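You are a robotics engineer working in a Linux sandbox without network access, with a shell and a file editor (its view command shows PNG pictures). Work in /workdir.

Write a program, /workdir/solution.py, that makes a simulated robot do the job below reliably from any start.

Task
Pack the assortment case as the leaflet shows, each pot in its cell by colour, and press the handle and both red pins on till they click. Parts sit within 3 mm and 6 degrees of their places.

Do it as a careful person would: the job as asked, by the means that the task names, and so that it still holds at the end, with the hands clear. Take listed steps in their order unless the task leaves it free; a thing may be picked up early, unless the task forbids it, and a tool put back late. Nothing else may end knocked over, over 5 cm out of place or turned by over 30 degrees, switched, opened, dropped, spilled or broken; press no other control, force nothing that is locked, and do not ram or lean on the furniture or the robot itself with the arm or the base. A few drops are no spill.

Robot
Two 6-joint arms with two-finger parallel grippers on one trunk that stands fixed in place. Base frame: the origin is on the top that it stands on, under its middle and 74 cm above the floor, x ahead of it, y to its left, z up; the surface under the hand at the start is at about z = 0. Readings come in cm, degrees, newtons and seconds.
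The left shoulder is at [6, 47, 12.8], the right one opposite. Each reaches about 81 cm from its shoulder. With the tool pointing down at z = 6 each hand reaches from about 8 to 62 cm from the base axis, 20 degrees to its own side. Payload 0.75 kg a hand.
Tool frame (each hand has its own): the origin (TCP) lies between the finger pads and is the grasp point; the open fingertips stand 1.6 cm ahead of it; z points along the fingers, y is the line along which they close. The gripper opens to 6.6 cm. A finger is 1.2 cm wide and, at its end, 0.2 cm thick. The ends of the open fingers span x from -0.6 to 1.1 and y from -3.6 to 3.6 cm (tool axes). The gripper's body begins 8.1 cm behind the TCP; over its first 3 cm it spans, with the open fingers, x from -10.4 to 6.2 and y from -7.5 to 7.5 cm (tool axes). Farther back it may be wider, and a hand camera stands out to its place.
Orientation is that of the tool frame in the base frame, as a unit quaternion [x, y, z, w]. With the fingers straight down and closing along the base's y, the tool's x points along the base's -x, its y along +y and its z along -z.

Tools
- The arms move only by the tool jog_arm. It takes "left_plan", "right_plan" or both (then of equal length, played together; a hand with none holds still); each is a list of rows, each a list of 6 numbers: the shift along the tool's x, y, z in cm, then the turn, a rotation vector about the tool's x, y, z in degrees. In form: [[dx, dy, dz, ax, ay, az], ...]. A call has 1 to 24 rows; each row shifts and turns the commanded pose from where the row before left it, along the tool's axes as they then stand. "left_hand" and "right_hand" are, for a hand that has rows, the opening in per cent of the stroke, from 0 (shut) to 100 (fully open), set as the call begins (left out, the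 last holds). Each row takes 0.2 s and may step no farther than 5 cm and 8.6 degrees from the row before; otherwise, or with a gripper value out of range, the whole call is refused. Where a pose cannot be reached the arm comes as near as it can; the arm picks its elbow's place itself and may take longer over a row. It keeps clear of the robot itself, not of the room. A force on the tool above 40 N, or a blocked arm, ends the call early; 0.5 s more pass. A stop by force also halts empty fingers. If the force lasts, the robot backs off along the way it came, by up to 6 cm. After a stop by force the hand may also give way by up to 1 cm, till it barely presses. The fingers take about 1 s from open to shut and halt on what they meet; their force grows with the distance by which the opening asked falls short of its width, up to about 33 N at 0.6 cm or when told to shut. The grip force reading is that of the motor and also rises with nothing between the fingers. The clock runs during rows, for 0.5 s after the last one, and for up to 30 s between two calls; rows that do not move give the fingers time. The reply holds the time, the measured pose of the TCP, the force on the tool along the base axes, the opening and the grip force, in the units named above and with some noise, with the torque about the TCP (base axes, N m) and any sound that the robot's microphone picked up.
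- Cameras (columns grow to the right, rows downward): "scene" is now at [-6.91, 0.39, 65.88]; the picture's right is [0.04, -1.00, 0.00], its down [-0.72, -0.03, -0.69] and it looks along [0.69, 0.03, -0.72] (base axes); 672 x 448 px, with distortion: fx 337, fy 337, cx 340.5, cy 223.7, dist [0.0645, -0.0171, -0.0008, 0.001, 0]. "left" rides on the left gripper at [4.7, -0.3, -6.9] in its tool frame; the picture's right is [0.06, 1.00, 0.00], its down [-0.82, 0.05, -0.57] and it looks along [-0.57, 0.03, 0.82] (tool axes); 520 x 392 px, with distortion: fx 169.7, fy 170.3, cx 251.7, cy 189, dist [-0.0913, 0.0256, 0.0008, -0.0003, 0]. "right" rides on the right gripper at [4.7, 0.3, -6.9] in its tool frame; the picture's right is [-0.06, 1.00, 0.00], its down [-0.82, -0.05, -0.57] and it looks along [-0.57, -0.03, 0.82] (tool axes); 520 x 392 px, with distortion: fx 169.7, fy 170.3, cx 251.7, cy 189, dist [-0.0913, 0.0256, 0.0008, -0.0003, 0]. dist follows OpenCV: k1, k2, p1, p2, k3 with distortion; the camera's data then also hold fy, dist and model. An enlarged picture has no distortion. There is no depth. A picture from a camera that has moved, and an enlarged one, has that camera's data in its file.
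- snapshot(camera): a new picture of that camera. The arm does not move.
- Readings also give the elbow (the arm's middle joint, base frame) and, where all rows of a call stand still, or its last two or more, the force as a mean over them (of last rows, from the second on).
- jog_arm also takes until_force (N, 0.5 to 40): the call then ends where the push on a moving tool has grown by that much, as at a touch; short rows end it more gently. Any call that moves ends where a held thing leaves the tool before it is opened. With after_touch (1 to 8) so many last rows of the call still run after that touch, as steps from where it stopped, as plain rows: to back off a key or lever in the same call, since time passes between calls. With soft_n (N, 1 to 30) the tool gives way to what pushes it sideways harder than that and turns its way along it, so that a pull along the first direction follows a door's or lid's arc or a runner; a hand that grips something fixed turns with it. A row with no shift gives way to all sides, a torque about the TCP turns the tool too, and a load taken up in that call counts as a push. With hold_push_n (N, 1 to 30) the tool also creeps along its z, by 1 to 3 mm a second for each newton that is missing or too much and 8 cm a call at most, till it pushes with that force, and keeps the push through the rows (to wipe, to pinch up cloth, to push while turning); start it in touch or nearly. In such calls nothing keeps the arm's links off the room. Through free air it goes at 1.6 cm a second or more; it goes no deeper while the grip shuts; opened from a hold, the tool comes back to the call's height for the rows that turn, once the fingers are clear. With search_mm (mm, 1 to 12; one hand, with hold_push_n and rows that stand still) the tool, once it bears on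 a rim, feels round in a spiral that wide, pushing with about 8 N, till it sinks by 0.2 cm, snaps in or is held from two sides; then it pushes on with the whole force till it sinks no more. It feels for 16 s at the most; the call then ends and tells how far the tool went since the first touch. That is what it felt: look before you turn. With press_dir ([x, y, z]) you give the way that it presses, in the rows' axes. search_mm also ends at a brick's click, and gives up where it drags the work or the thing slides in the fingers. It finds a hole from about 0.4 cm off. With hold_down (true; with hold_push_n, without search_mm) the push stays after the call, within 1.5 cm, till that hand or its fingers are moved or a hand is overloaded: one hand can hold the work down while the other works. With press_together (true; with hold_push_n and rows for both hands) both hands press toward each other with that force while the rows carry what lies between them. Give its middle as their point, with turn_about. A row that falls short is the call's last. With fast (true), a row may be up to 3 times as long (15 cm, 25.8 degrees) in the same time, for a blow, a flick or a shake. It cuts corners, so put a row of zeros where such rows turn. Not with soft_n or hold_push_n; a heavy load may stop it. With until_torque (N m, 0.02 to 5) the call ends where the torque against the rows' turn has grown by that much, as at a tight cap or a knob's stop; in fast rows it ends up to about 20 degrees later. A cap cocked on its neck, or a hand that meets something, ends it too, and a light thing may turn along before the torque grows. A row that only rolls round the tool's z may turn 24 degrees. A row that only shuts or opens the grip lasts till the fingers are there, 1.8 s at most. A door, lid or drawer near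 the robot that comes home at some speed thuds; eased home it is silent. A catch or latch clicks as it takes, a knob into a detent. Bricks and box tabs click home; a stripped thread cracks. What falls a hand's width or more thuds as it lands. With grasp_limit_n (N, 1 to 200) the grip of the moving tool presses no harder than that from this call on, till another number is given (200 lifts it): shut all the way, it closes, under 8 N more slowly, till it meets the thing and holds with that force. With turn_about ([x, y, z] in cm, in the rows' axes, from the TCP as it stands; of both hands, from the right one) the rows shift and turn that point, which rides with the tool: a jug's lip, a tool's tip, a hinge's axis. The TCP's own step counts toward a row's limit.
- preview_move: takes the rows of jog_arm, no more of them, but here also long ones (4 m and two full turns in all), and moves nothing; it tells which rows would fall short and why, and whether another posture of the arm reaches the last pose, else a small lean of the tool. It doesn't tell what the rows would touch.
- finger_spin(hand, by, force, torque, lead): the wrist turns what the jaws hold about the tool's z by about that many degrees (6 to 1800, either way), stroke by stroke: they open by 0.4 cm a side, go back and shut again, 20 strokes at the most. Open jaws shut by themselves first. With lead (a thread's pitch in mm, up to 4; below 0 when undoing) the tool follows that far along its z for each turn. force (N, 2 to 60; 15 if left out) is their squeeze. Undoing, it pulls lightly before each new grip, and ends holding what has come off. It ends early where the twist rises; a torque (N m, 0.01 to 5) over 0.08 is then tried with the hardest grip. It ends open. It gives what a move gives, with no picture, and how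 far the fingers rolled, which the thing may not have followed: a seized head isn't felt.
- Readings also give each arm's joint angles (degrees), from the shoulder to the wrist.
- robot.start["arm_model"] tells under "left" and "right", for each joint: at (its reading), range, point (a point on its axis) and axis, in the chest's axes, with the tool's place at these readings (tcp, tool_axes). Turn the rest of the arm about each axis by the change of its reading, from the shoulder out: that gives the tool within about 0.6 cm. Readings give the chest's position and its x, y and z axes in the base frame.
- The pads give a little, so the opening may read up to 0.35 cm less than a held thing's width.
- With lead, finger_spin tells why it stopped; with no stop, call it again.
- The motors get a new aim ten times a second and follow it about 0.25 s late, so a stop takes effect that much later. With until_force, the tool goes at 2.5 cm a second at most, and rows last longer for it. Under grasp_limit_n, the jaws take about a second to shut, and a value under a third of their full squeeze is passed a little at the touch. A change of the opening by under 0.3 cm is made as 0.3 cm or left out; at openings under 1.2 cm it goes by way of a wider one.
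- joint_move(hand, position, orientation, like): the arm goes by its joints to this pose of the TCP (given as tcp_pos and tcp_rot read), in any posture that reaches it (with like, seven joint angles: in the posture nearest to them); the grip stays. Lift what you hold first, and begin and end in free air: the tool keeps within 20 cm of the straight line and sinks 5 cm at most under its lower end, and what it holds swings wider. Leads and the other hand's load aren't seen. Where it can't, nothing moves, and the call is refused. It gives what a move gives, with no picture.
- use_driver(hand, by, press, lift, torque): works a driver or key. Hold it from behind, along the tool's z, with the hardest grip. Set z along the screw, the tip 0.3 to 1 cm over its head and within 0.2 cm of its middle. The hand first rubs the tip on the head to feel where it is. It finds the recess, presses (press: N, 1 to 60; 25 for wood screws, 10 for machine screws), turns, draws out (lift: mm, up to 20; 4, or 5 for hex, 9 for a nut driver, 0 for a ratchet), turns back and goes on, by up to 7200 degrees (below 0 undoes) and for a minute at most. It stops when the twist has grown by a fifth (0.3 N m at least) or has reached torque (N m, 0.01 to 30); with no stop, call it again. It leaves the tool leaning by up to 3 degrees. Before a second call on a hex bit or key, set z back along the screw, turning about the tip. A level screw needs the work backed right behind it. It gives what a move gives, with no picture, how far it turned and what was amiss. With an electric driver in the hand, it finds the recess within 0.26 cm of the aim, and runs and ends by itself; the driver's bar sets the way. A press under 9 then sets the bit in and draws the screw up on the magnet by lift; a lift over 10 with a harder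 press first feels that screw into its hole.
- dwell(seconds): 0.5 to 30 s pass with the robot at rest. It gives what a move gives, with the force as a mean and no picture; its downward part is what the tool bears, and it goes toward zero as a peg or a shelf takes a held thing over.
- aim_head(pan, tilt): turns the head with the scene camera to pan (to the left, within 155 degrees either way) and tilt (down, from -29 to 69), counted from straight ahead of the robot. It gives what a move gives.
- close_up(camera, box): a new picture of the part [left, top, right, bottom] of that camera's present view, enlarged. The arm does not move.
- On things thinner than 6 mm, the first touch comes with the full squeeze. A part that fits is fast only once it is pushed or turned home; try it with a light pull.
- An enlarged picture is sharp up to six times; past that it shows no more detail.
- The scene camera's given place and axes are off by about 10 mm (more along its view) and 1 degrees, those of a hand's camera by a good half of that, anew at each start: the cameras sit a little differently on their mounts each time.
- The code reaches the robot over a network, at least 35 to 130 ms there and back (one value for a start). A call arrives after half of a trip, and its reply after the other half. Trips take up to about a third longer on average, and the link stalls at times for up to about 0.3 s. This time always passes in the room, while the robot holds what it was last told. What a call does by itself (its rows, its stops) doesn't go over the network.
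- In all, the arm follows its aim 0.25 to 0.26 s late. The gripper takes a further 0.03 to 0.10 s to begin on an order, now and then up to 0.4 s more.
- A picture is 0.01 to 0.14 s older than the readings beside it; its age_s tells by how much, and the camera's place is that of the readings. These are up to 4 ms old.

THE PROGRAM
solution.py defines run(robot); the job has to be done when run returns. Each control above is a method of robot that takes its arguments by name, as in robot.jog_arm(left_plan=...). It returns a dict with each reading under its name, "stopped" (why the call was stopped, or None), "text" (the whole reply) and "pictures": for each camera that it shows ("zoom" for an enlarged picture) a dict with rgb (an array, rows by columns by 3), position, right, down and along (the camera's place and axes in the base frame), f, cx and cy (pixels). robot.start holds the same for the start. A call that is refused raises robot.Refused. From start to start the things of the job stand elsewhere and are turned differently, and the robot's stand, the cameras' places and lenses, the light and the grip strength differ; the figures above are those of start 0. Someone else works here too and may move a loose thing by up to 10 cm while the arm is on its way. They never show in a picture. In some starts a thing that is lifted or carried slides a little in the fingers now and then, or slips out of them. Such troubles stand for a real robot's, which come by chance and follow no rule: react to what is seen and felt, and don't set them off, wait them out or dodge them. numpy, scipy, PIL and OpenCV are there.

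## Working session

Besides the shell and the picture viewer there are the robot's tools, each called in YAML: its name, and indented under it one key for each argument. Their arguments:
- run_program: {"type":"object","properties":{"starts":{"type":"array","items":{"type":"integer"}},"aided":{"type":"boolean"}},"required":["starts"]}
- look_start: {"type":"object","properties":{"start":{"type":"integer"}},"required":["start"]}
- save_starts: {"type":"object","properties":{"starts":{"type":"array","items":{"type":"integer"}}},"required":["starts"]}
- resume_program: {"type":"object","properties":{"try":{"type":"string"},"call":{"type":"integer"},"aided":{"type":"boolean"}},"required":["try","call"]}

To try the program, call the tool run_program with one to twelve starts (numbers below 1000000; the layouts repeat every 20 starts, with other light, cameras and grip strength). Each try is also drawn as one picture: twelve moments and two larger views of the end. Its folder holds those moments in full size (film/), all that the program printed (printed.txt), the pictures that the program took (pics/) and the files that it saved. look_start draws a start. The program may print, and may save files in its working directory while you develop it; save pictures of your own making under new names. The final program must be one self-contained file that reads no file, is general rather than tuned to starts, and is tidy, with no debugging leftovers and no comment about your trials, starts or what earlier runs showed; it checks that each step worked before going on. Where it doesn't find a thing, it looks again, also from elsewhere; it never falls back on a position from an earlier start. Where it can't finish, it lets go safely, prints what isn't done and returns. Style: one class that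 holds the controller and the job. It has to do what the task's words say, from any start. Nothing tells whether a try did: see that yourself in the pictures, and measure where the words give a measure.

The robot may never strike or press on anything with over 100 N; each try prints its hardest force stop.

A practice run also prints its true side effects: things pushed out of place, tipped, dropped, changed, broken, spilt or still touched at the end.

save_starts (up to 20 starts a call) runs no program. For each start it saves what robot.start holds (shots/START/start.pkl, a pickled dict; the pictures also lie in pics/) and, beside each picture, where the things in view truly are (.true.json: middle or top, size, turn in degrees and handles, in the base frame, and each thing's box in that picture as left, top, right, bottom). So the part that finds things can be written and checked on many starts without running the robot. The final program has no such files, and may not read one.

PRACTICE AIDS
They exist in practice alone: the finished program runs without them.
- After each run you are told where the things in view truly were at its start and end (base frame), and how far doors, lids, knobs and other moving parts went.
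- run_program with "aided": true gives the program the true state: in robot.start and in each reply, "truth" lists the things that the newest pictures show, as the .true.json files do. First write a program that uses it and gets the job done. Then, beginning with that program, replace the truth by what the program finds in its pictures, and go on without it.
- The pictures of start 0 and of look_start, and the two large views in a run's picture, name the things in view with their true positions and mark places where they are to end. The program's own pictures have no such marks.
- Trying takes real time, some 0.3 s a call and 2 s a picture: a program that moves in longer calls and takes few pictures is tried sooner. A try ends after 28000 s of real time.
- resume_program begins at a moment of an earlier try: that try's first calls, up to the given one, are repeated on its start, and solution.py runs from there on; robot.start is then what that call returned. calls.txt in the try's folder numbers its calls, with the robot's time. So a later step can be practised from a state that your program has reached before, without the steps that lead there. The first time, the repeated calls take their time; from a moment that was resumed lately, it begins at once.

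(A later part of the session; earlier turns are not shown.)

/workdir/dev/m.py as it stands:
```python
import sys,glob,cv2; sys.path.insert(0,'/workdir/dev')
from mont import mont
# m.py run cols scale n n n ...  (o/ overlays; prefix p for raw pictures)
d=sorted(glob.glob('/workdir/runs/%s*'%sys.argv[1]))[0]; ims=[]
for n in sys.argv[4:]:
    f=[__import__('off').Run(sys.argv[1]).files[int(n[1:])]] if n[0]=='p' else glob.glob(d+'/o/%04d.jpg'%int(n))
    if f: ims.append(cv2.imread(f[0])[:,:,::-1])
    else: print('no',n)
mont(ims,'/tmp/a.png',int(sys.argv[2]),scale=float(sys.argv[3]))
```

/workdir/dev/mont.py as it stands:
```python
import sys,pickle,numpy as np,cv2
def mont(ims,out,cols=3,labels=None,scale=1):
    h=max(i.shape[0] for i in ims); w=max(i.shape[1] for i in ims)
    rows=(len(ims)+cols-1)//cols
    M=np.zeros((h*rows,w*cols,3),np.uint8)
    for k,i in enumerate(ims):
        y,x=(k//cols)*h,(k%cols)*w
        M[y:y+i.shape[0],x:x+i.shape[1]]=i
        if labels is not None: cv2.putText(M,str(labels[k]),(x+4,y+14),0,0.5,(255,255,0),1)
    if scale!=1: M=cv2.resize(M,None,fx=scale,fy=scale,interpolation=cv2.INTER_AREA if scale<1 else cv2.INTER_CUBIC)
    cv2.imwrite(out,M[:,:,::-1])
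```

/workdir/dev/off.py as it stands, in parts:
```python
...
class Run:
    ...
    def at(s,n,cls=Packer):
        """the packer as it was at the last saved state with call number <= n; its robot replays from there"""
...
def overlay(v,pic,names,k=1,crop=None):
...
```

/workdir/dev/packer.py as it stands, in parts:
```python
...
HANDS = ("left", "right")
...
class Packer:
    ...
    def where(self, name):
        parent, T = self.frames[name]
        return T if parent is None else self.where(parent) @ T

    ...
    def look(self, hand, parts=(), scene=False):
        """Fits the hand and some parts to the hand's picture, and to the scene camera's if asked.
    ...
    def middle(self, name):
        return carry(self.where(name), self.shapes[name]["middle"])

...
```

run_program:
  starts: [0,1,7,8]
  aided: true

```text
start 0: the program ran to its end; ended at 641 s after 419 calls; force stops 1, the hardest at 40 N; side effects: ac pot7 is still touched; ac pot7 does not stay where it was left; picture: runs/010_start0/film.png
truly, at the start (base frame, cm): long divider middle [47.0, 28.5, 2.3], turned -90.0 degrees; short divider middle [37.0, 31.5, 2.3], turned 0.0 degrees; short divider middle [37.0, 27.5, 2.3], turned 0.0 degrees; short divider middle [37.0, 23.5, 2.3], turned 0.0 degrees; blue-lidded pot middle [39.0, -21.5, 3.6], turned -90.0 degrees; yellow-lidded pot middle [32.6, -15.3, 3.6], turned -90.0 degrees; green-lidded pot middle [45.4, -21.5, 3.6], turned -90.0 degrees; red-lidded pot middle [32.6, -27.7, 3.6], turned -90.0 degrees; red-lidded pot middle [52.8, -35.6, 1.6], turned -156.0 degrees; blue-lidded pot middle [39.0, -27.7, 3.6], turned -90.0 degrees; yellow-lidded pot middle [32.6, -21.5, 3.6], turned -90.0 degrees; green-lidded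 pot middle [39.0, -15.3, 3.6], turned -90.0 degrees; clear case lid middle [44.0, 3.0, 3.2], turned -90.0 degrees; black case handle middle [27.0, 27.5, 2.7], turned -90.0 degrees; red locking pin middle [26.5, -18.7, 4.4], turned -90.0 degrees; red locking pin middle [26.5, -24.3, 4.4], turned -90.0 degrees
truly, at the end (base frame, cm): long divider middle [31.2, 3.1, 2.5], turned -90.0 degrees; short divider middle [31.3, 7.9, 2.5], turned 0.0 degrees; short divider middle [31.3, 3.0, 2.5], turned 0.0 degrees; short divider middle [31.3, -1.9, 2.5], turned 0.0 degrees; blue-lidded pot middle [33.9, 10.3, 3.8], turned 95.0 degrees; yellow-lidded pot middle [33.7, 5.2, 3.8], turned -75.0 degrees; green-lidded pot middle [45.4, -21.5, 3.6], turned -90.0 degrees; red-lidded pot middle [32.6, -27.7, 3.6], turned -90.0 degrees; red-lidded pot middle [52.8, -35.6, 1.6], turned -156.0 degrees; blue-lidded pot middle [39.0, -27.7, 3.6], turned -90.0 degrees; yellow-lidded pot middle [32.6, -21.5, 3.6], turned -90.0 degrees; green-lidded pot middle [33.9, 2.1, 8.7], turned -177.0 degrees; clear case lid middle [44.0, 3.0, 3.2], turned -90.0 degrees; black case handle middle [27.0, 27.5, 2.7], turned -90.0 degrees; red locking pin middle [26.5, -18.7, 4.4], turned -90.0 degrees; red locking pin middle [26.5, -24.3, 4.4], turned -90.0 degrees
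212 the blue pot 1 is not where it should be
276 the blue pot 1 is not where it should be
412 the green pot 1 does not go down
419 the arm met something on its way

start 1: the program ran to its end; ended at 495 s after 317 calls; force stops 0; side effects: none; picture: runs/010_start1/film.png
truly, at the start (base frame, cm): long divider middle [47.0, 28.5, 2.3], turned -90.0 degrees; short divider middle [37.0, 31.5, 2.3], turned 0.0 degrees; short divider middle [37.0, 27.5, 2.3], turned 0.0 degrees; short divider middle [37.0, 23.5, 2.3], turned 0.0 degrees; blue-lidded pot middle [39.0, -21.5, 3.6], turned -90.0 degrees; yellow-lidded pot middle [32.6, -15.3, 3.6], turned -90.0 degrees; green-lidded pot middle [45.4, -21.5, 3.6], turned -90.0 degrees; red-lidded pot middle [32.6, -27.7, 3.6], turned -90.0 degrees; red-lidded pot middle [54.0, -31.7, 1.6], turned 79.0 degrees; blue-lidded pot middle [39.0, -27.7, 3.6], turned -90.0 degrees; yellow-lidded pot middle [32.6, -21.5, 3.6], turned -90.0 degrees; green-lidded pot middle [39.0, -15.3, 3.6], turned -90.0 degrees; clear case lid middle [44.0, 3.0, 3.2], turned -90.0 degrees; black case handle middle [26.6, 35.5, 1.7], turned 142.0 degrees; red locking pin middle [26.5, -18.7, 4.4], turned -90.0 degrees; red locking pin middle [26.5, -24.3, 4.4], turned -90.0 degrees
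truly, at the end (base frame, cm): long divider middle [31.2, 3.0, 2.5], turned -90.0 degrees; short divider middle [31.3, 7.8, 2.5], turned 0.0 degrees; short divider middle [31.2, 2.9, 2.5], turned 0.0 degrees; short divider middle [31.2, -1.9, 2.5], turned 0.0 degrees; blue-lidded pot middle [33.5, 10.5, 3.8], turned 163.0 degrees; yellow-lidded pot middle [32.6, -15.3, 3.6], turned -90.0 degrees; green-lidded pot middle [45.4, -21.5, 3.6], turned -90.0 degrees; red-lidded pot middle [32.6, -27.7, 3.6], turned -90.0 degrees; red-lidded pot middle [54.0, -31.7, 1.6], turned 79.0 degrees; blue-lidded pot middle [39.0, -27.7, 3.6], turned -90.0 degrees; yellow-lidded pot middle [32.6, -21.5, 3.6], turned -90.0 degrees; green-lidded pot middle [39.0, -15.3, 3.6], turned -90.0 degrees; clear case lid middle [44.0, 3.0, 3.2], turned -90.0 degrees; black case handle middle [26.5, 35.5, 1.7], turned 142.0 degrees; red locking pin middle [26.5, -18.7, 4.4], turned -90.0 degrees; red locking pin middle [26.5, -24.3, 4.4], turned -90.0 degrees
221 the blue pot 1 is not where it should be
258 the blue pot 1 stands askew in its cell
289 the blue pot 1 stands askew in its cell
317 the blue pot 1 stands askew in its cell

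start 7: the program ran to its end; ended at 301 s after 171 calls; force stops 0; side effects: ac cross2 is still touched; picture: runs/010_start7/film.png
truly, at the start (base frame, cm): long divider middle [47.0, 18.5, 2.3], turned -90.0 degrees; short divider middle [37.0, 21.5, 2.3], turned 0.0 degrees; short divider middle [37.0, 17.5, 2.3], turned 0.0 degrees; short divider middle [37.0, 13.5, 2.3], turned 0.0 degrees; blue-lidded pot middle [39.0, -31.5, 3.6], turned -90.0 degrees; yellow-lidded pot middle [32.6, -25.3, 3.6], turned -90.0 degrees; green-lidded pot middle [45.4, -31.5, 3.6], turned -90.0 degrees; red-lidded pot middle [32.6, -37.7, 3.6], turned -90.0 degrees; red-lidded pot middle [43.1, -47.4, 2.0], turned 3.0 degrees; blue-lidded pot middle [39.0, -37.7, 3.6], turned -90.0 degrees; yellow-lidded pot middle [32.6, -31.5, 3.6], turned -90.0 degrees; green-lidded pot middle [39.0, -25.3, 3.6], turned -90.0 degrees; clear case lid middle [44.0, -7.0, 3.2], turned -90.0 degrees; black case handle middle [23.5, 18.1, 1.7], turned 110.0 degrees; red locking pin middle [26.5, -28.7, 4.4], turned -90.0 degrees; red locking pin middle [26.5, -34.3, 4.4], turned -90.0 degrees
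truly, at the end (base frame, cm): long divider middle [31.3, -6.8, 2.5], turned -90.0 degrees; short divider middle [37.0, 21.5, 2.3], turned 0.0 degrees; short divider middle [37.0, 17.5, 2.3], turned 0.0 degrees; short divider middle [31.7, -11.7, 4.2], turned -179.0 degrees; blue-lidded pot middle [39.0, -31.5, 3.6], turned -90.0 degrees; yellow-lidded pot middle [32.6, -25.3, 3.6], turned -90.0 degrees; green-lidded pot middle [45.4, -31.5, 3.6], turned -90.0 degrees; red-lidded pot middle [43.1, -47.4, 2.0], turned 3.0 degrees; blue-lidded pot middle [39.0, -37.7, 3.6], turned -90.0 degrees; yellow-lidded pot middle [32.6, -31.5, 3.6], turned -90.0 degrees; green-lidded pot middle [39.0, -25.3, 3.6], turned -90.0 degrees; clear case lid middle [44.0, -7.0, 3.2], turned -90.0 degrees; black case handle middle [23.5, 18.1, 1.7], turned 110.0 degrees; red locking pin middle [26.5, -34.3, 4.4], turned -90.0 degrees; assortment case middle [31.3, -6.9, 2.4], turned -90.0 degrees; assortment work board middle [37.0, -7.0, 1.5], turned -90.0 degrees
127 the short divider 1 does not enter its slots
142 the short divider 1 does not enter its slots
156 the short divider 1 does not enter its slots
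171 the short divider 1 does not enter its slots

start 8: the program ran to its end; ended at 562 s after 386 calls; force stops 0; side effects: none; picture: runs/010_start8/film.png
truly, at the start (base frame, cm): long divider middle [47.0, 33.5, 2.3], turned -90.0 degrees; short divider middle [37.0, 36.5, 2.3], turned 0.0 degrees; short divider middle [37.0, 32.5, 2.3], turned 0.0 degrees; short divider middle [37.0, 28.5, 2.3], turned 0.0 degrees; blue-lidded pot middle [39.0, -16.5, 3.6], turned -90.0 degrees; yellow-lidded pot middle [32.6, -10.3, 3.6], turned -90.0 degrees; green-lidded pot middle [45.4, -16.5, 3.6], turned -90.0 degrees; red-lidded pot middle [32.6, -22.7, 3.6], turned -90.0 degrees; red-lidded pot middle [41.0, -31.5, 1.6], turned -178.0 degrees; blue-lidded pot middle [39.0, -22.7, 3.6], turned -90.0 degrees; yellow-lidded pot middle [32.6, -16.5, 3.6], turned -90.0 degrees; green-lidded pot middle [39.0, -10.3, 3.6], turned -90.0 degrees; clear case lid middle [45.4, 7.0, 3.2], turned 88.0 degrees; black case handle middle [27.2, 35.1, 1.7], turned 71.0 degrees; red locking pin middle [26.5, -13.7, 4.4], turned -90.0 degrees; red locking pin middle [26.5, -19.3, 4.4], turned -90.0 degrees
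truly, at the end (base frame, cm): long divider middle [31.3, 8.0, 2.5], turned -90.0 degrees; short divider middle [31.2, 13.0, 2.5], turned 0.0 degrees; short divider middle [31.3, 8.1, 2.5], turned 0.0 degrees; short divider middle [31.2, 3.2, 2.5], turned 0.0 degrees; blue-lidded pot middle [33.6, 15.9, 3.8], turned 134.0 degrees; yellow-lidded pot middle [17.2, 1.6, 2.5], turned -57.0 degrees; green-lidded pot middle [45.4, -16.5, 3.6], turned -90.0 degrees; red-lidded pot middle [32.6, -22.7, 3.6], turned -90.0 degrees; red-lidded pot middle [41.0, -31.5, 1.6], turned -178.0 degrees; blue-lidded pot middle [39.0, -22.7, 3.6], turned -90.0 degrees; yellow-lidded pot middle [32.6, -16.5, 3.6], turned -90.0 degrees; green-lidded pot middle [39.0, -10.3, 3.6], turned -90.0 degrees; clear case lid middle [45.4, 7.0, 3.2], turned 88.0 degrees; black case handle middle [27.2, 35.1, 1.7], turned 71.0 degrees; red locking pin middle [26.5, -13.7, 4.4], turned -90.0 degrees; red locking pin middle [26.5, -19.3, 4.4], turned -90.0 degrees
229 the blue pot 1 is not where it should be
327 the yellow pot 1 stands askew in its cell
340 the yellow pot 1 is not where it should be
386 the yellow pot 1 is not where it should be
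```

```bash
cd /workdir; awk '/===== the long/,/===== short divider 2/' runs/010_start7/log.txt | cut -c1-165 | head -100
```

```text
===== the long divider call 52 t 108.3
ROUTE long divider 1 1.26 left [0.   0.   1.95] [ 0.   -0.21 -0.98] final cpu 0.2
53 grip left 1.9 -> 1.89 0.1
55 travel left [15.81 25.44  8.88] err [ 0.1  -0.07 -0.03] q [-29.  39.  67. -15.  69.  65.]
56 look left at [15.96 25.34  8.85] corr 0.06 0.14 marks [383 510] cpu 0.2
      long divider 1 [181 184]  est-true [-0.02 -0.07 -0.23] true [15.8 25.5  2.3] yaw -90.0/90.0 tilt 0/1.2
57 glide left err [ 0.03 -0.09  0.  ] 0.28 F [0.7, -1.0, 2.3] w 1.89
58 look left at [15.84 25.26  5.46] corr 0.02 0.10 marks [272 391] cpu 0.1
      long divider 1 [179 197]  est-true [-0.02 -0.1  -0.29] true [15.8 25.5  2.3] yaw -90.0/90.0 tilt 0/1.8
59 glide left err [-0.06  0.09  0.08] 0.36 F [-2.4, 1.0, 4.6] w 1.89
59 settle 0 from [-0.06  0.09  0.08] to [-0.06  0.09  0.08] 0.36
60 grip left 0 -> 0.17 32.9
61 glide left err [-0.03  0.12 -0.39] 0.52 F [0.5, 0.7, -4.1] w 0.17
63 look left at [15.86 25.61  6.83] corr 0.05 0.26 marks [746 857] cpu 0.3
      long divider 1 [221 396]  est-true [ 0.06 -0.05 -0.07] true [15.8 25.6  4.3] yaw -90.0/90.4 tilt 2/2.1
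ROUTE long divider 1 0.45 left [0.04 0.13 2.96] [-0.06 -0.23 -0.97] final cpu 0.0
65 travel left [ 0.09  0.01 10.15] err [ 0.11 -0.06  0.66] q [-61.  61.  23. -12.  88.  29.]
67 look left at [ 0.2  -0.07 10.84] corr 0.05 0.27 marks [ 954 1221] cpu 0.3
      long divider 1 [223 325]  est-true [ 0.03 -0.03 -0.01] true [0.1 0.  8.2] yaw -90.0/89.8 tilt 2/1.8
68 glide left err [0.04 0.03 0.05] 0.15 F [1.4, -2.1, 1.2] w 0.17
70 look left at [ 0.12 -0.04  8.65] corr 0.05 0.10 marks [ 963 1227] cpu 0.3
      long divider 1 [227 309]  est-true [0.05 0.03 0.02] true [0. 0. 6.] yaw -90.0/89.8 tilt 3/2.6
70 settle 0 from [ 0.06 -0.03  0.04] to [ 0.06 -0.03  0.04] 0.28
71 glide left err [ 0.07 -0.01 -0.08] 0.50 F [5.7, -9.2, 1.0] w 0.17
72 glide left err [ 0.14  0.14 -0.33] 0.53 F [-3.0, 8.3, -0.4] w 0.17
73 glide left err [ 0.07  0.12 -0.76] 0.91 F [7.8, -14.3, 0.3] w 0.17
74 glide left err [ 0.01  0.04 -0.74] 1.09 F [7.0, -13.8, -0.4] w 0.17
75 glide left err [-0.01  0.03  0.13] 0.23 F [-3.7, 5.7, 4.0] w 0.17
75 lowered to [0.12 0.03 0.86]
78 grip left 1.07 -> 1.08 0.0
79 glide left err [-0.07 -0.04  0.2 ] 0.37 F [-2.7, 6.5, -2.5] w 1.08
80 grip left 6.6 -> 6.61 0.0
81 travel left [-4.17  3.08  9.43] err [ 0.04  0.1  -0.62] q [-68.  44.  59.   3.  65. -39.]
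83 look left at [-4.05  3.15  8.78] corr 0.10 0.17 marks [ 937 1308] cpu 0.3
      long divider 1 [175 235]  est-true [ 0.1  -0.02 -0.07] true [-0.1  0.1  2.5] yaw -90.0/90.1 tilt 3/1.4
   misfit long divider 1 [ 0.06 -0.03  1.31]
===== short divider 1 call 83 t 156.7
ROUTE short divider 1 7.56 left [0.   3.   1.95] [ 0.   -0.41 -0.91] meet cpu 0.4
   meet at [-7.64  2.53 11.66] giver z [-0.43 -0.49 -0.76] taker z [ 0.27  0.21 -0.94] [-0.   -2.    1.95] [ 0.    0.59 -0.81]
84 grip left 1.9 -> 1.89 0.1
86 travel left [ 2.16 20.59  8.7 ] err [ 0.01 -0.08 -0.12] q [-59.  23.  95.  22.  52. 107.]
87 look left at [ 2.16 20.61  8.51] corr 0.12 0.22 marks [421 497] cpu 0.1
      short divider 1 [75 75]  est-true [-0.03 -0.   -0.02] true [ 5.8 20.5  2.3] yaw 0.0/-179.9 tilt 0/0.9
88 glide left err [-0.06  0.14 -0.12] 0.14 F [0.9, -0.7, 1.4] w 1.89
89 look left at [ 2.16 20.7   5.36] corr 0.03 0.18 marks [311 397] cpu 0.1
      short divider 1 [60 60]  est-true [ 0.   -0.01 -0.06] true [ 5.8 20.5  2.3] yaw 0.0/-179.9 tilt 0/0.7
90 glide left err [-0.05 -0.08  0.01] 0.43 F [0.4, -1.5, 6.2] w 1.89
90 settle 0 from [-0.05 -0.08  0.01] to [-0.05 -0.08  0.01] 0.43
91 grip left 0 -> 0.14 32.6
92 glide left err [ 0.12  0.13 -0.05] 0.50 F [-0.6, 0.8, -3.4] w 0.14
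94 look left at [ 2.25 20.59  7.02] corr 0.03 0.20 marks [622 742] cpu 0.2
      short divider 1 [75 95]  est-true [-0.06  0.02 -0.15] true [ 5.9 20.6  5.7] yaw 0.0/-180.0 tilt 0/1.5
ROUTE short divider 1 6.08 left [-0.01  3.03  1.99] [-0.02 -0.42 -0.91] meet cpu 0.2
   meet at [-7.53 11.57 15.22] giver z [-0.26 -0.46 -0.85] taker z [ 0.21  0.44 -0.87] [-0.   -2.    1.95] [ 0.    0.59 -0.81]
98 travel left [-5.79 15.05 17.39] err [ 0.09  0.06 -0.19] q [ -49.   18.   87.  -36.   67. -101.]
100 look left at [-5.64 15.13 17.21] corr 0.06 0.19 marks [1171 1567] cpu 0.3
      short divider 1 [175 190]  est-true [ 0.02  0.02 -0.1 ] true [-7.3 11.8 16.4] yaw -116.0/63.8 tilt 8/7.9
101 grip right 1.9 -> 1.85 0.1
103 travel right [-9.96  6.17 26.09] err [ 0.09  0.05 -0.07] q [73. 19. 67. -6. 67.  9.]
104 look right at [-9.79  6.12 26.2 ] corr 0.22 0.28 marks [442 637] cpu 0.1
105 glide right err [0.05 0.01 0.18] 0.42 F [-0.5, 0.5, 2.4] w 1.85
106 look right at [-8.99  8.11 22.27] corr 0.08 0.13 marks [430 608] cpu 0.1
      short divider 1 [ 99 106]  est-true [-0.04  0.08 -0.03] true [-7.3 11.8 16.4] yaw -116.0/63.7 tilt 8/7.1
107 glide right err [-0.09  0.15  0.12] 0.35 F [1.0, 0.7, 3.3] w 1.85
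108 look right at [-8.66  9.38 19.85] corr 0.05 0.06 marks [422 584] cpu 0.1
      short divider 1 [ 85 100]  est-true [-0.09  0.01  0.16] true [-7.3 11.8 16.4] yaw -116.0/63.5 tilt 8/6.6
109 glide right err [0.04 0.03 0.14] 0.37 F [0.9, 0.5, 3.3] w 1.85
109 settle 0 from [0.04 0.03 0.14] to [0.04 0.03 0.14] 0.37
110 grip right 0 -> 0.14 32.9
111 grip left 1.9 -> 1.93 0.1
112 glide left err [-0.22 -0.07  0.12] 0.20 F [-0.7, -0.4, -3.2] w 1.93
114 travel left [-8.5 56.5 20. ] err [ 0.04 -0.14  0.08] q [ 10. -25. 116.  -4.  89.  11.]
116 look right at [-8.29  9.95 18.34] corr 0.03 0.09 marks [ 838 1036] cpu 0.2
      short divider 1 [101 136]  est-true [-0.08 -0.01  0.11] true [-7.3 11.8 16.3] yaw -116.0/63.3 tilt 8/8.8
ROUTE short divider 1 2.27 right [ 0.   -2.03  2.  ] [-0.01  0.62 -0.78] final cpu 0.0
118 travel right [-2.23 -4.89  9.36] err [ 0.04 -0.12 -0.14] q [ 71.  22.  99. -40.  55.  91.]
120 look right at [-2.16 -5.08  9.12] corr 0.13 0.13 marks [ 998 1245] cpu 0.3
      short divider 1 [29 49]  est-true [-0.06 -0.    0.1 ] true [ 0.  -5.1  7.3] yaw -179.0/-0.4 tilt 5/5.2
121 glide right err [ 0.   -0.03  0.04] 0.10 F [0.3, 0.8, 2.8] w 0.14
123 look right at [-2.19 -4.92  7.72] corr 0.04 0.18 marks [ 931 1260] cpu 0.3
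      short divider 1 [28 49]  est-true [-0.15 -0.15  0.19] true [ 0.  -4.8  5.9] yaw -179.0/-0.5 tilt 5/4.8
124 settle 1 from [-0.09 -0.05  0.11] to [0.04 0.06 0.18] 1.14
125 glide right err [-0.08  0.14  0.35] 0.47 F [-1.9, 0.1, 6.6] w 0.14
126 glide right err [-0.27  0.13  0.3 ] 0.41 F [-5.1, -5.3, 3.9] w 0.14
127 glide right err [-0.29  0.11  0.56] 0.49 F [-4.2, -3.2, 10.7] w 0.14
127 !!!! TROUBLE the short divider 1 does not enter its slots
130 glide right err [-0.09 -0.14 -0.11] 0.45 F [0.0, -0.5, -0.8] w 0.14
===== short divider 1 call 131 t 250.0
ROUTE short divider 1 2.10 right [-0.02 -1.89  1.86] [-0.03  0.61 -0.79] final cpu 0.0
132 travel right [-2.1  -4.87  9.21] err [-0.04 -0.13 -0.06] q [ 70.  21. 100. -40.  52.  90.]
134 look right at [-2.16 -5.02  9.16] corr 0.03 0.10 marks [ 950 1271] cpu 0.3
      short divider 1 [28 47]  est-true [-0.29 -0.06  0.15] true [ 0.1 -4.9  7.5] yaw -178.0/0.7 tilt 2/3.4
135 glide right err [-0.08  0.04  0.04] 0.49 F [-2.7, -4.5, 0.5] w 0.14
137 look right at [-1.98 -4.85  7.55] corr 0.05 0.08 marks [ 807 1173] cpu 0.3
      short divider 1 [31 53]  est-true [-0.23 -0.12  0.23] true [ 0.2 -4.7  5.8] yaw -178.0/0.6 tilt 2/4.1
139 settle 2 from [-0.12  0.01  0.04] to [ 0.07 -0.05  0.15] 0.41
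140 glide right err [-0.    0.18  0.29] 0.32 F [-0.2, -0.6, 5.3] w 0.14
141 glide right err [-0.16  0.18  0.24] 0.70 F [-3.2, -2.9, 5.2] w 0.14
142 glide right err [0.09 0.34 0.9 ] 0.75 F [-2.8, -1.7, 14.4] w 0.14
142 !!!! TROUBLE the short divider 1 does not enter its slots
```

```bash
cd /workdir; awk '/===== the blue pot/,0' runs/010_start1/log.txt | cut -c1-165 | head -75
```

```text
===== the blue pot in cell 1 call 187 t 312.0
ROUTE blue pot 1 1.86 right [0.   0.   4.35] [ 0.    0.34 -0.94] final cpu 0.2
189 travel left [-8.76 46.24 20.  ] err [-0.12 -0.05  0.02] q [  7. -25. 116.   1.  90.   8.]
190 grip right 4.9 -> 4.88 0.0
192 travel right [  8.19 -24.8   11.12] err [-0.02  0.01  0.01] q [27. 30. 79. 22. 79. 66.]
193 look right at [  8.12 -24.88  11.01] corr 0.15 0.32 marks [429 601] cpu 0.1
      blue pot 1 [29 29]  est-true [-0.01 -0.    0.01] true [  7.8 -24.5   3.6] yaw -90.0/90.0 tilt 0/1.2
194 glide right err [-0.03 -0.06  0.01] 0.40 F [0.2, 1.0, 1.8] w 4.88
195 look right at [  8.13 -24.89   7.91] corr 0.04 0.16 marks [362 462] cpu 0.1
      blue pot 1 [29 29]  est-true [-0.   -0.01  0.  ] true [  7.8 -24.5   3.6] yaw -90.0/90.0 tilt 0/1.3
196 glide right err [ 0.   -0.07 -0.07] 0.23 F [0.4, -0.1, 2.6] w 4.88
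196 settle 0 from [ 0.   -0.07 -0.07] to [ 0.   -0.07 -0.07] 0.23
197 grip right 0 -> 3.17 32.8
198 glide right err [-0.1  -0.09 -0.22] 0.44 F [0.4, 0.4, -4.7] w 3.17
200 look right at [  7.97 -25.04   9.23] corr 0.04 0.09 marks [ 995 1244] cpu 0.2
      blue pot 1 [68 87]  est-true [ 0.05 -0.05 -0.  ] true [  7.6 -24.7   6.9] yaw -90.0/89.8 tilt 0/3.0
ROUTE blue pot 1 1.12 right [0.02 0.02 4.16] [-0.28  0.24 -0.93] final cpu 0.0
204 travel right [ 2.06  7.06 11.87] err [-0.12 -0.03  0.23] q [  67.   61.   24.  -10.   77. -142.]
206 look right at [ 2.2   6.98 12.1 ] corr 0.26 0.39 marks [ 728 1022] cpu 0.3
      blue pot 1 [22 34]  est-true [ 0.03 -0.04  0.05] true [2.6 7.4 9.6] yaw 155.0/-14.5 tilt 2/1.9
207 glide right err [-0.08 -0.14 -0.42] 0.42 F [-3.7, -11.6, 0.6] w 3.15
209 look right at [2.   7.02 6.28] corr 0.07 0.17 marks [702 958] cpu 0.3
      blue pot 1 [18 34]  est-true [ 0.04 -0.04 -0.04] true [2.4 7.3 3.8] yaw 155.0/-14.6 tilt 0/1.6
212 settle 3 from [-0.1  -0.08 -0.51] to [ 0.03  0.06 -0.11] 0.09
213 glide right err [0.06 0.   0.11] 0.18 F [-4.4, -11.6, 0.6] w 3.15
213 lowered to [0.13 0.02 0.19]
216 grip right 4.05 -> 4.05 0.0
217 glide right err [ 0.19 -0.07  0.24] 0.25 F [-5.4, -11.9, -2.2] w 4.05
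219 look right at [ 2.47  7.01 10.71] corr 0.04 0.09 marks [ 887 1266] cpu 0.3
      blue pot 1 [24 69] UNSEEN est-true [ 0.1  -0.13  0.2 ] true [2.5 7.6 3.8] yaw 154.0/-15.1 tilt 0/0.1
221 look right at [ 2.48  7.01 10.71] corr 0.01 0.02 marks [ 876 1267] cpu 0.4
      blue pot 1 [24 69] UNSEEN est-true [ 0.1  -0.13  0.2 ] true [2.5 7.6 3.8] yaw 154.0/-15.0 tilt 0/0.1
221 !!!! TROUBLE the blue pot 1 is not where it should be
224 glide right err [ 0.14  0.02 -0.11] 0.34 F [2.1, 5.4, 1.9] w 4.05
===== the blue pot in cell 1 call 225 t 375.8
227 travel right [ -5.27 -53.7   20.  ] err [ 0.12 -0.08  0.35] q [-13. -16. 110.   3.  88. -15.]
231 gather: missing [] cpu 1.7
     new blue pot 1 est-true [ 0.05  0.02 -0.03] true [2.5 7.6 3.8] yaw 154.0/90.0 tilt 0/1.7
ROUTE blue pot 1 0.03 left [0.   0.   4.35] [ 0.  0. -1.] final cpu 0.2
232 grip left 4.9 -> 4.86 0.0
234 travel left [ 2.6   7.38 11.43] err [ 0.07 -0.09 -0.18] q [-53.  34.  69.   3.  77.  -6.]
236 look left at [ 2.75  7.33 11.28] corr 0.09 0.25 marks [1495 1976] cpu 0.4
      blue pot 1 [55 96]  est-true [ 0.07 -0.04 -0.03] true [2.5 7.6 3.8] yaw 154.0/89.2 tilt 0/3.3
237 glide left err [-0.03  0.02 -0.06] 0.29 F [4.8, -6.2, -0.6] w 4.86
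238 look left at [2.64 7.54 8.19] corr 0.03 0.15 marks [449 718] cpu 0.2
      blue pot 1 [29 54]  est-true [ 0.06 -0.06  0.03] true [2.5 7.6 3.8] yaw 154.0/89.2 tilt 0/3.3
239 glide left err [ 0.01 -0.01 -0.04] 0.29 F [1.6, -0.9, 2.7] w 4.86
239 settle 0 from [ 0.01 -0.01 -0.04] to [ 0.01 -0.01 -0.04] 0.29
240 grip left 0 -> 3.17 32.9
241 glide left err [-0.04  0.05 -0.25] 0.32 F [-0.5, 0.2, -4.8] w 3.17
243 look left at [2.66 7.6  9.57] corr 0.07 0.11 marks [1194 1650] cpu 0.3
      blue pot 1 [42 64]  est-true [ 0.09 -0.01 -0.05] true [2.5 7.7 7.1] yaw 155.0/89.3 tilt 0/0.6
ROUTE blue pot 1 0.02 left [-0.08  0.06  4.21] [ 0.01 -0.05 -1.  ] final cpu 0.0
244 travel left [ 2.58  7.3  12.13] err [-0.04  0.09 -0.3 ] q [-53.  33.  70.   1.  76.  -5.]
246 look left at [ 2.61  7.43 11.84] corr 0.07 0.11 marks [1208 1670] cpu 0.3
      blue pot 1 [49 66]  est-true [ 0.11  0.03 -0.01] true [2.4 7.5 9.3] yaw 155.0/89.8 tilt 1/0.4
247 glide left err [-0.07 -0.03  0.05] 0.21 F [-0.4, -1.3, 1.5] w 3.17
249 look left at [2.53 7.3  6.9 ] corr 0.02 0.14 marks [1133 1532] cpu 0.3
      blue pot 1 [35 64]  est-true [ 0.12 -0.08 -0.02] true [2.3 7.4 4.4] yaw 155.0/90.0 tilt 1/2.1
251 settle 2 from [-0.08  0.02  0.06] to [ 0.03 -0.03  0.08] 0.68
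252 glide left err [ 0.08 -0.03  0.08] 0.24 F [1.7, -1.5, 4.7] w 3.17
252 lowered to [ 0.2  -0.02  0.9 ]
255 grip left 4.07 -> 4.07 0.1
256 glide left err [ 0.01 -0.1  -0.02] 0.16 F [0.7, -1.5, -3.4] w 4.07
258 look left at [ 2.73  7.3  10.33] corr 0.08 0.08 marks [1368 1882] cpu 0.3
      blue pot 1 [53 88]  est-true [ 0.05 -0.09 -0.02] true [2.5 7.6 3.8] yaw 154.0/90.2 tilt 0/4.2
   misfit blue pot 1 [ 0.18 -0.03  4.1 ]
258 !!!! TROUBLE the blue pot 1 stands askew in its cell
261 glide left err [-0.05  0.05 -0.06] 0.14 F [-0.3, 1.6, -4.4] w 4.07
===== the blue pot in cell 1 call 262 t 427.7
ROUTE blue pot 1 0.04 left [0.   0.   4.35] [ 0.  0. -1.] final cpu 0.2
263 grip left 4.9 -> 4.86 0.1
264 travel left [ 2.64  7.49 11.45] err [ 0.12 -0.01 -0.1 ] q [-53.  32.  73.   2.  73.  -5.]
265 look left at [ 2.76  7.53 11.37] corr 0.05 0.09 marks [555 836] cpu 0.2
      blue pot 1 [29 44]  est-true [ 0.06 -0.09  0.18] true [2.5 7.6 3.8] yaw 154.0/90.2 tilt 0/6.4
```

```bash
cd /workdir; python3 dev/m.py 010_start1 3 0.8 205 206 208 209 218 219
```

```text
(no output)
```

View /tmp/a.png

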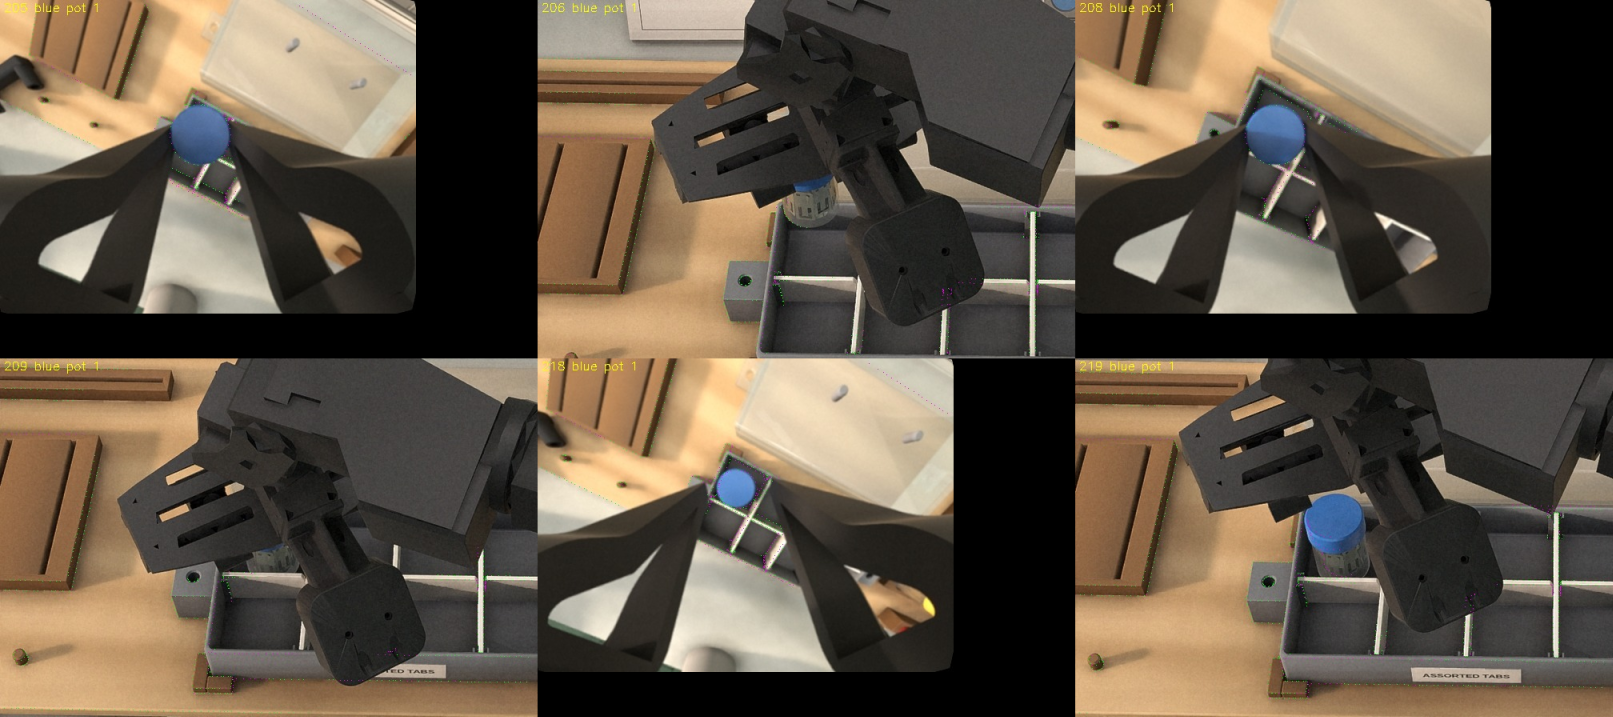

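```bash
cd /workdir; cat > dev/z.py <<'E'
import sys; sys.path.insert(0,'/workdir/dev')
from off import *
# z.py run k size n n ... : replay the look that starts after call n, show zoomed overlays round its first part
r=Run(sys.argv[1]); k=int(sys.argv[2]); w=int(sys.argv[3]); ims=[]
class P(Packer):
    def picture(s,*a,**kw):
        q=super().picture(*a,**kw); s.got.append(q); return q
    def fit(s,*a,**kw):
        x=super().fit(*a,**kw); s.match=x[1]; return x
for n in map(int,sys.argv[4:]):
    st=[x for x in r.D['states'] if x[0]<n and isinstance(x[1],tuple) and x[1][0] in HANDS][-1]
    keep=r.D['states']; r.D['states']=[st]; p=r.at(n,P); r.D['states']=keep; p.got=[]
    v=p.look(*p.info); name=p.info[1][0] if p.info[1] else 'case'; T=p.where(name)
    t=[x for c in r.D['calls'] if c[0]<=p.robot.k for x in c[3].get('truth') or []]
    O=np.array([x for x in r.D['start']['truth']+t if x['name']=='long divider'][0]['centre'])-[15.8,25.5,2.3]; c=p.middle(name)
    x=min(t[-25:],key=lambda x:np.linalg.norm(np.array(x['centre'])-O-c))
    print(n,v,p.match.get(name),'err',c-(np.array(x['centre'])-O),'tilt %.1f/%d'%(np.degrees(np.arccos(min(1,T[2,2]))),x['tilt']))
    for q in p.got: ims.append(overlay(p,q,list(p.match),k if 'scene' not in q['frame'] else max(k//2,1),(p.middle(name),w,w)))
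mont(ims,'/tmp/a.png',4,scale=1)
E
python3 dev/z.py 010_start1 4 380 206 219 246 258
```

```text
206 {'blue pot 1': True} [22 34] err [ 0.03 -0.04  0.05] tilt 1.9/2
219 {'blue pot 1': False} [24 69] err [ 0.1  -0.13  0.2 ] tilt 0.1/0
246 {'blue pot 1': True} [49 66] err [ 0.11  0.03 -0.01] tilt 0.4/1
258 {'blue pot 1': True} [53 88] err [ 0.05 -0.09 -0.02] tilt 4.2/0
```

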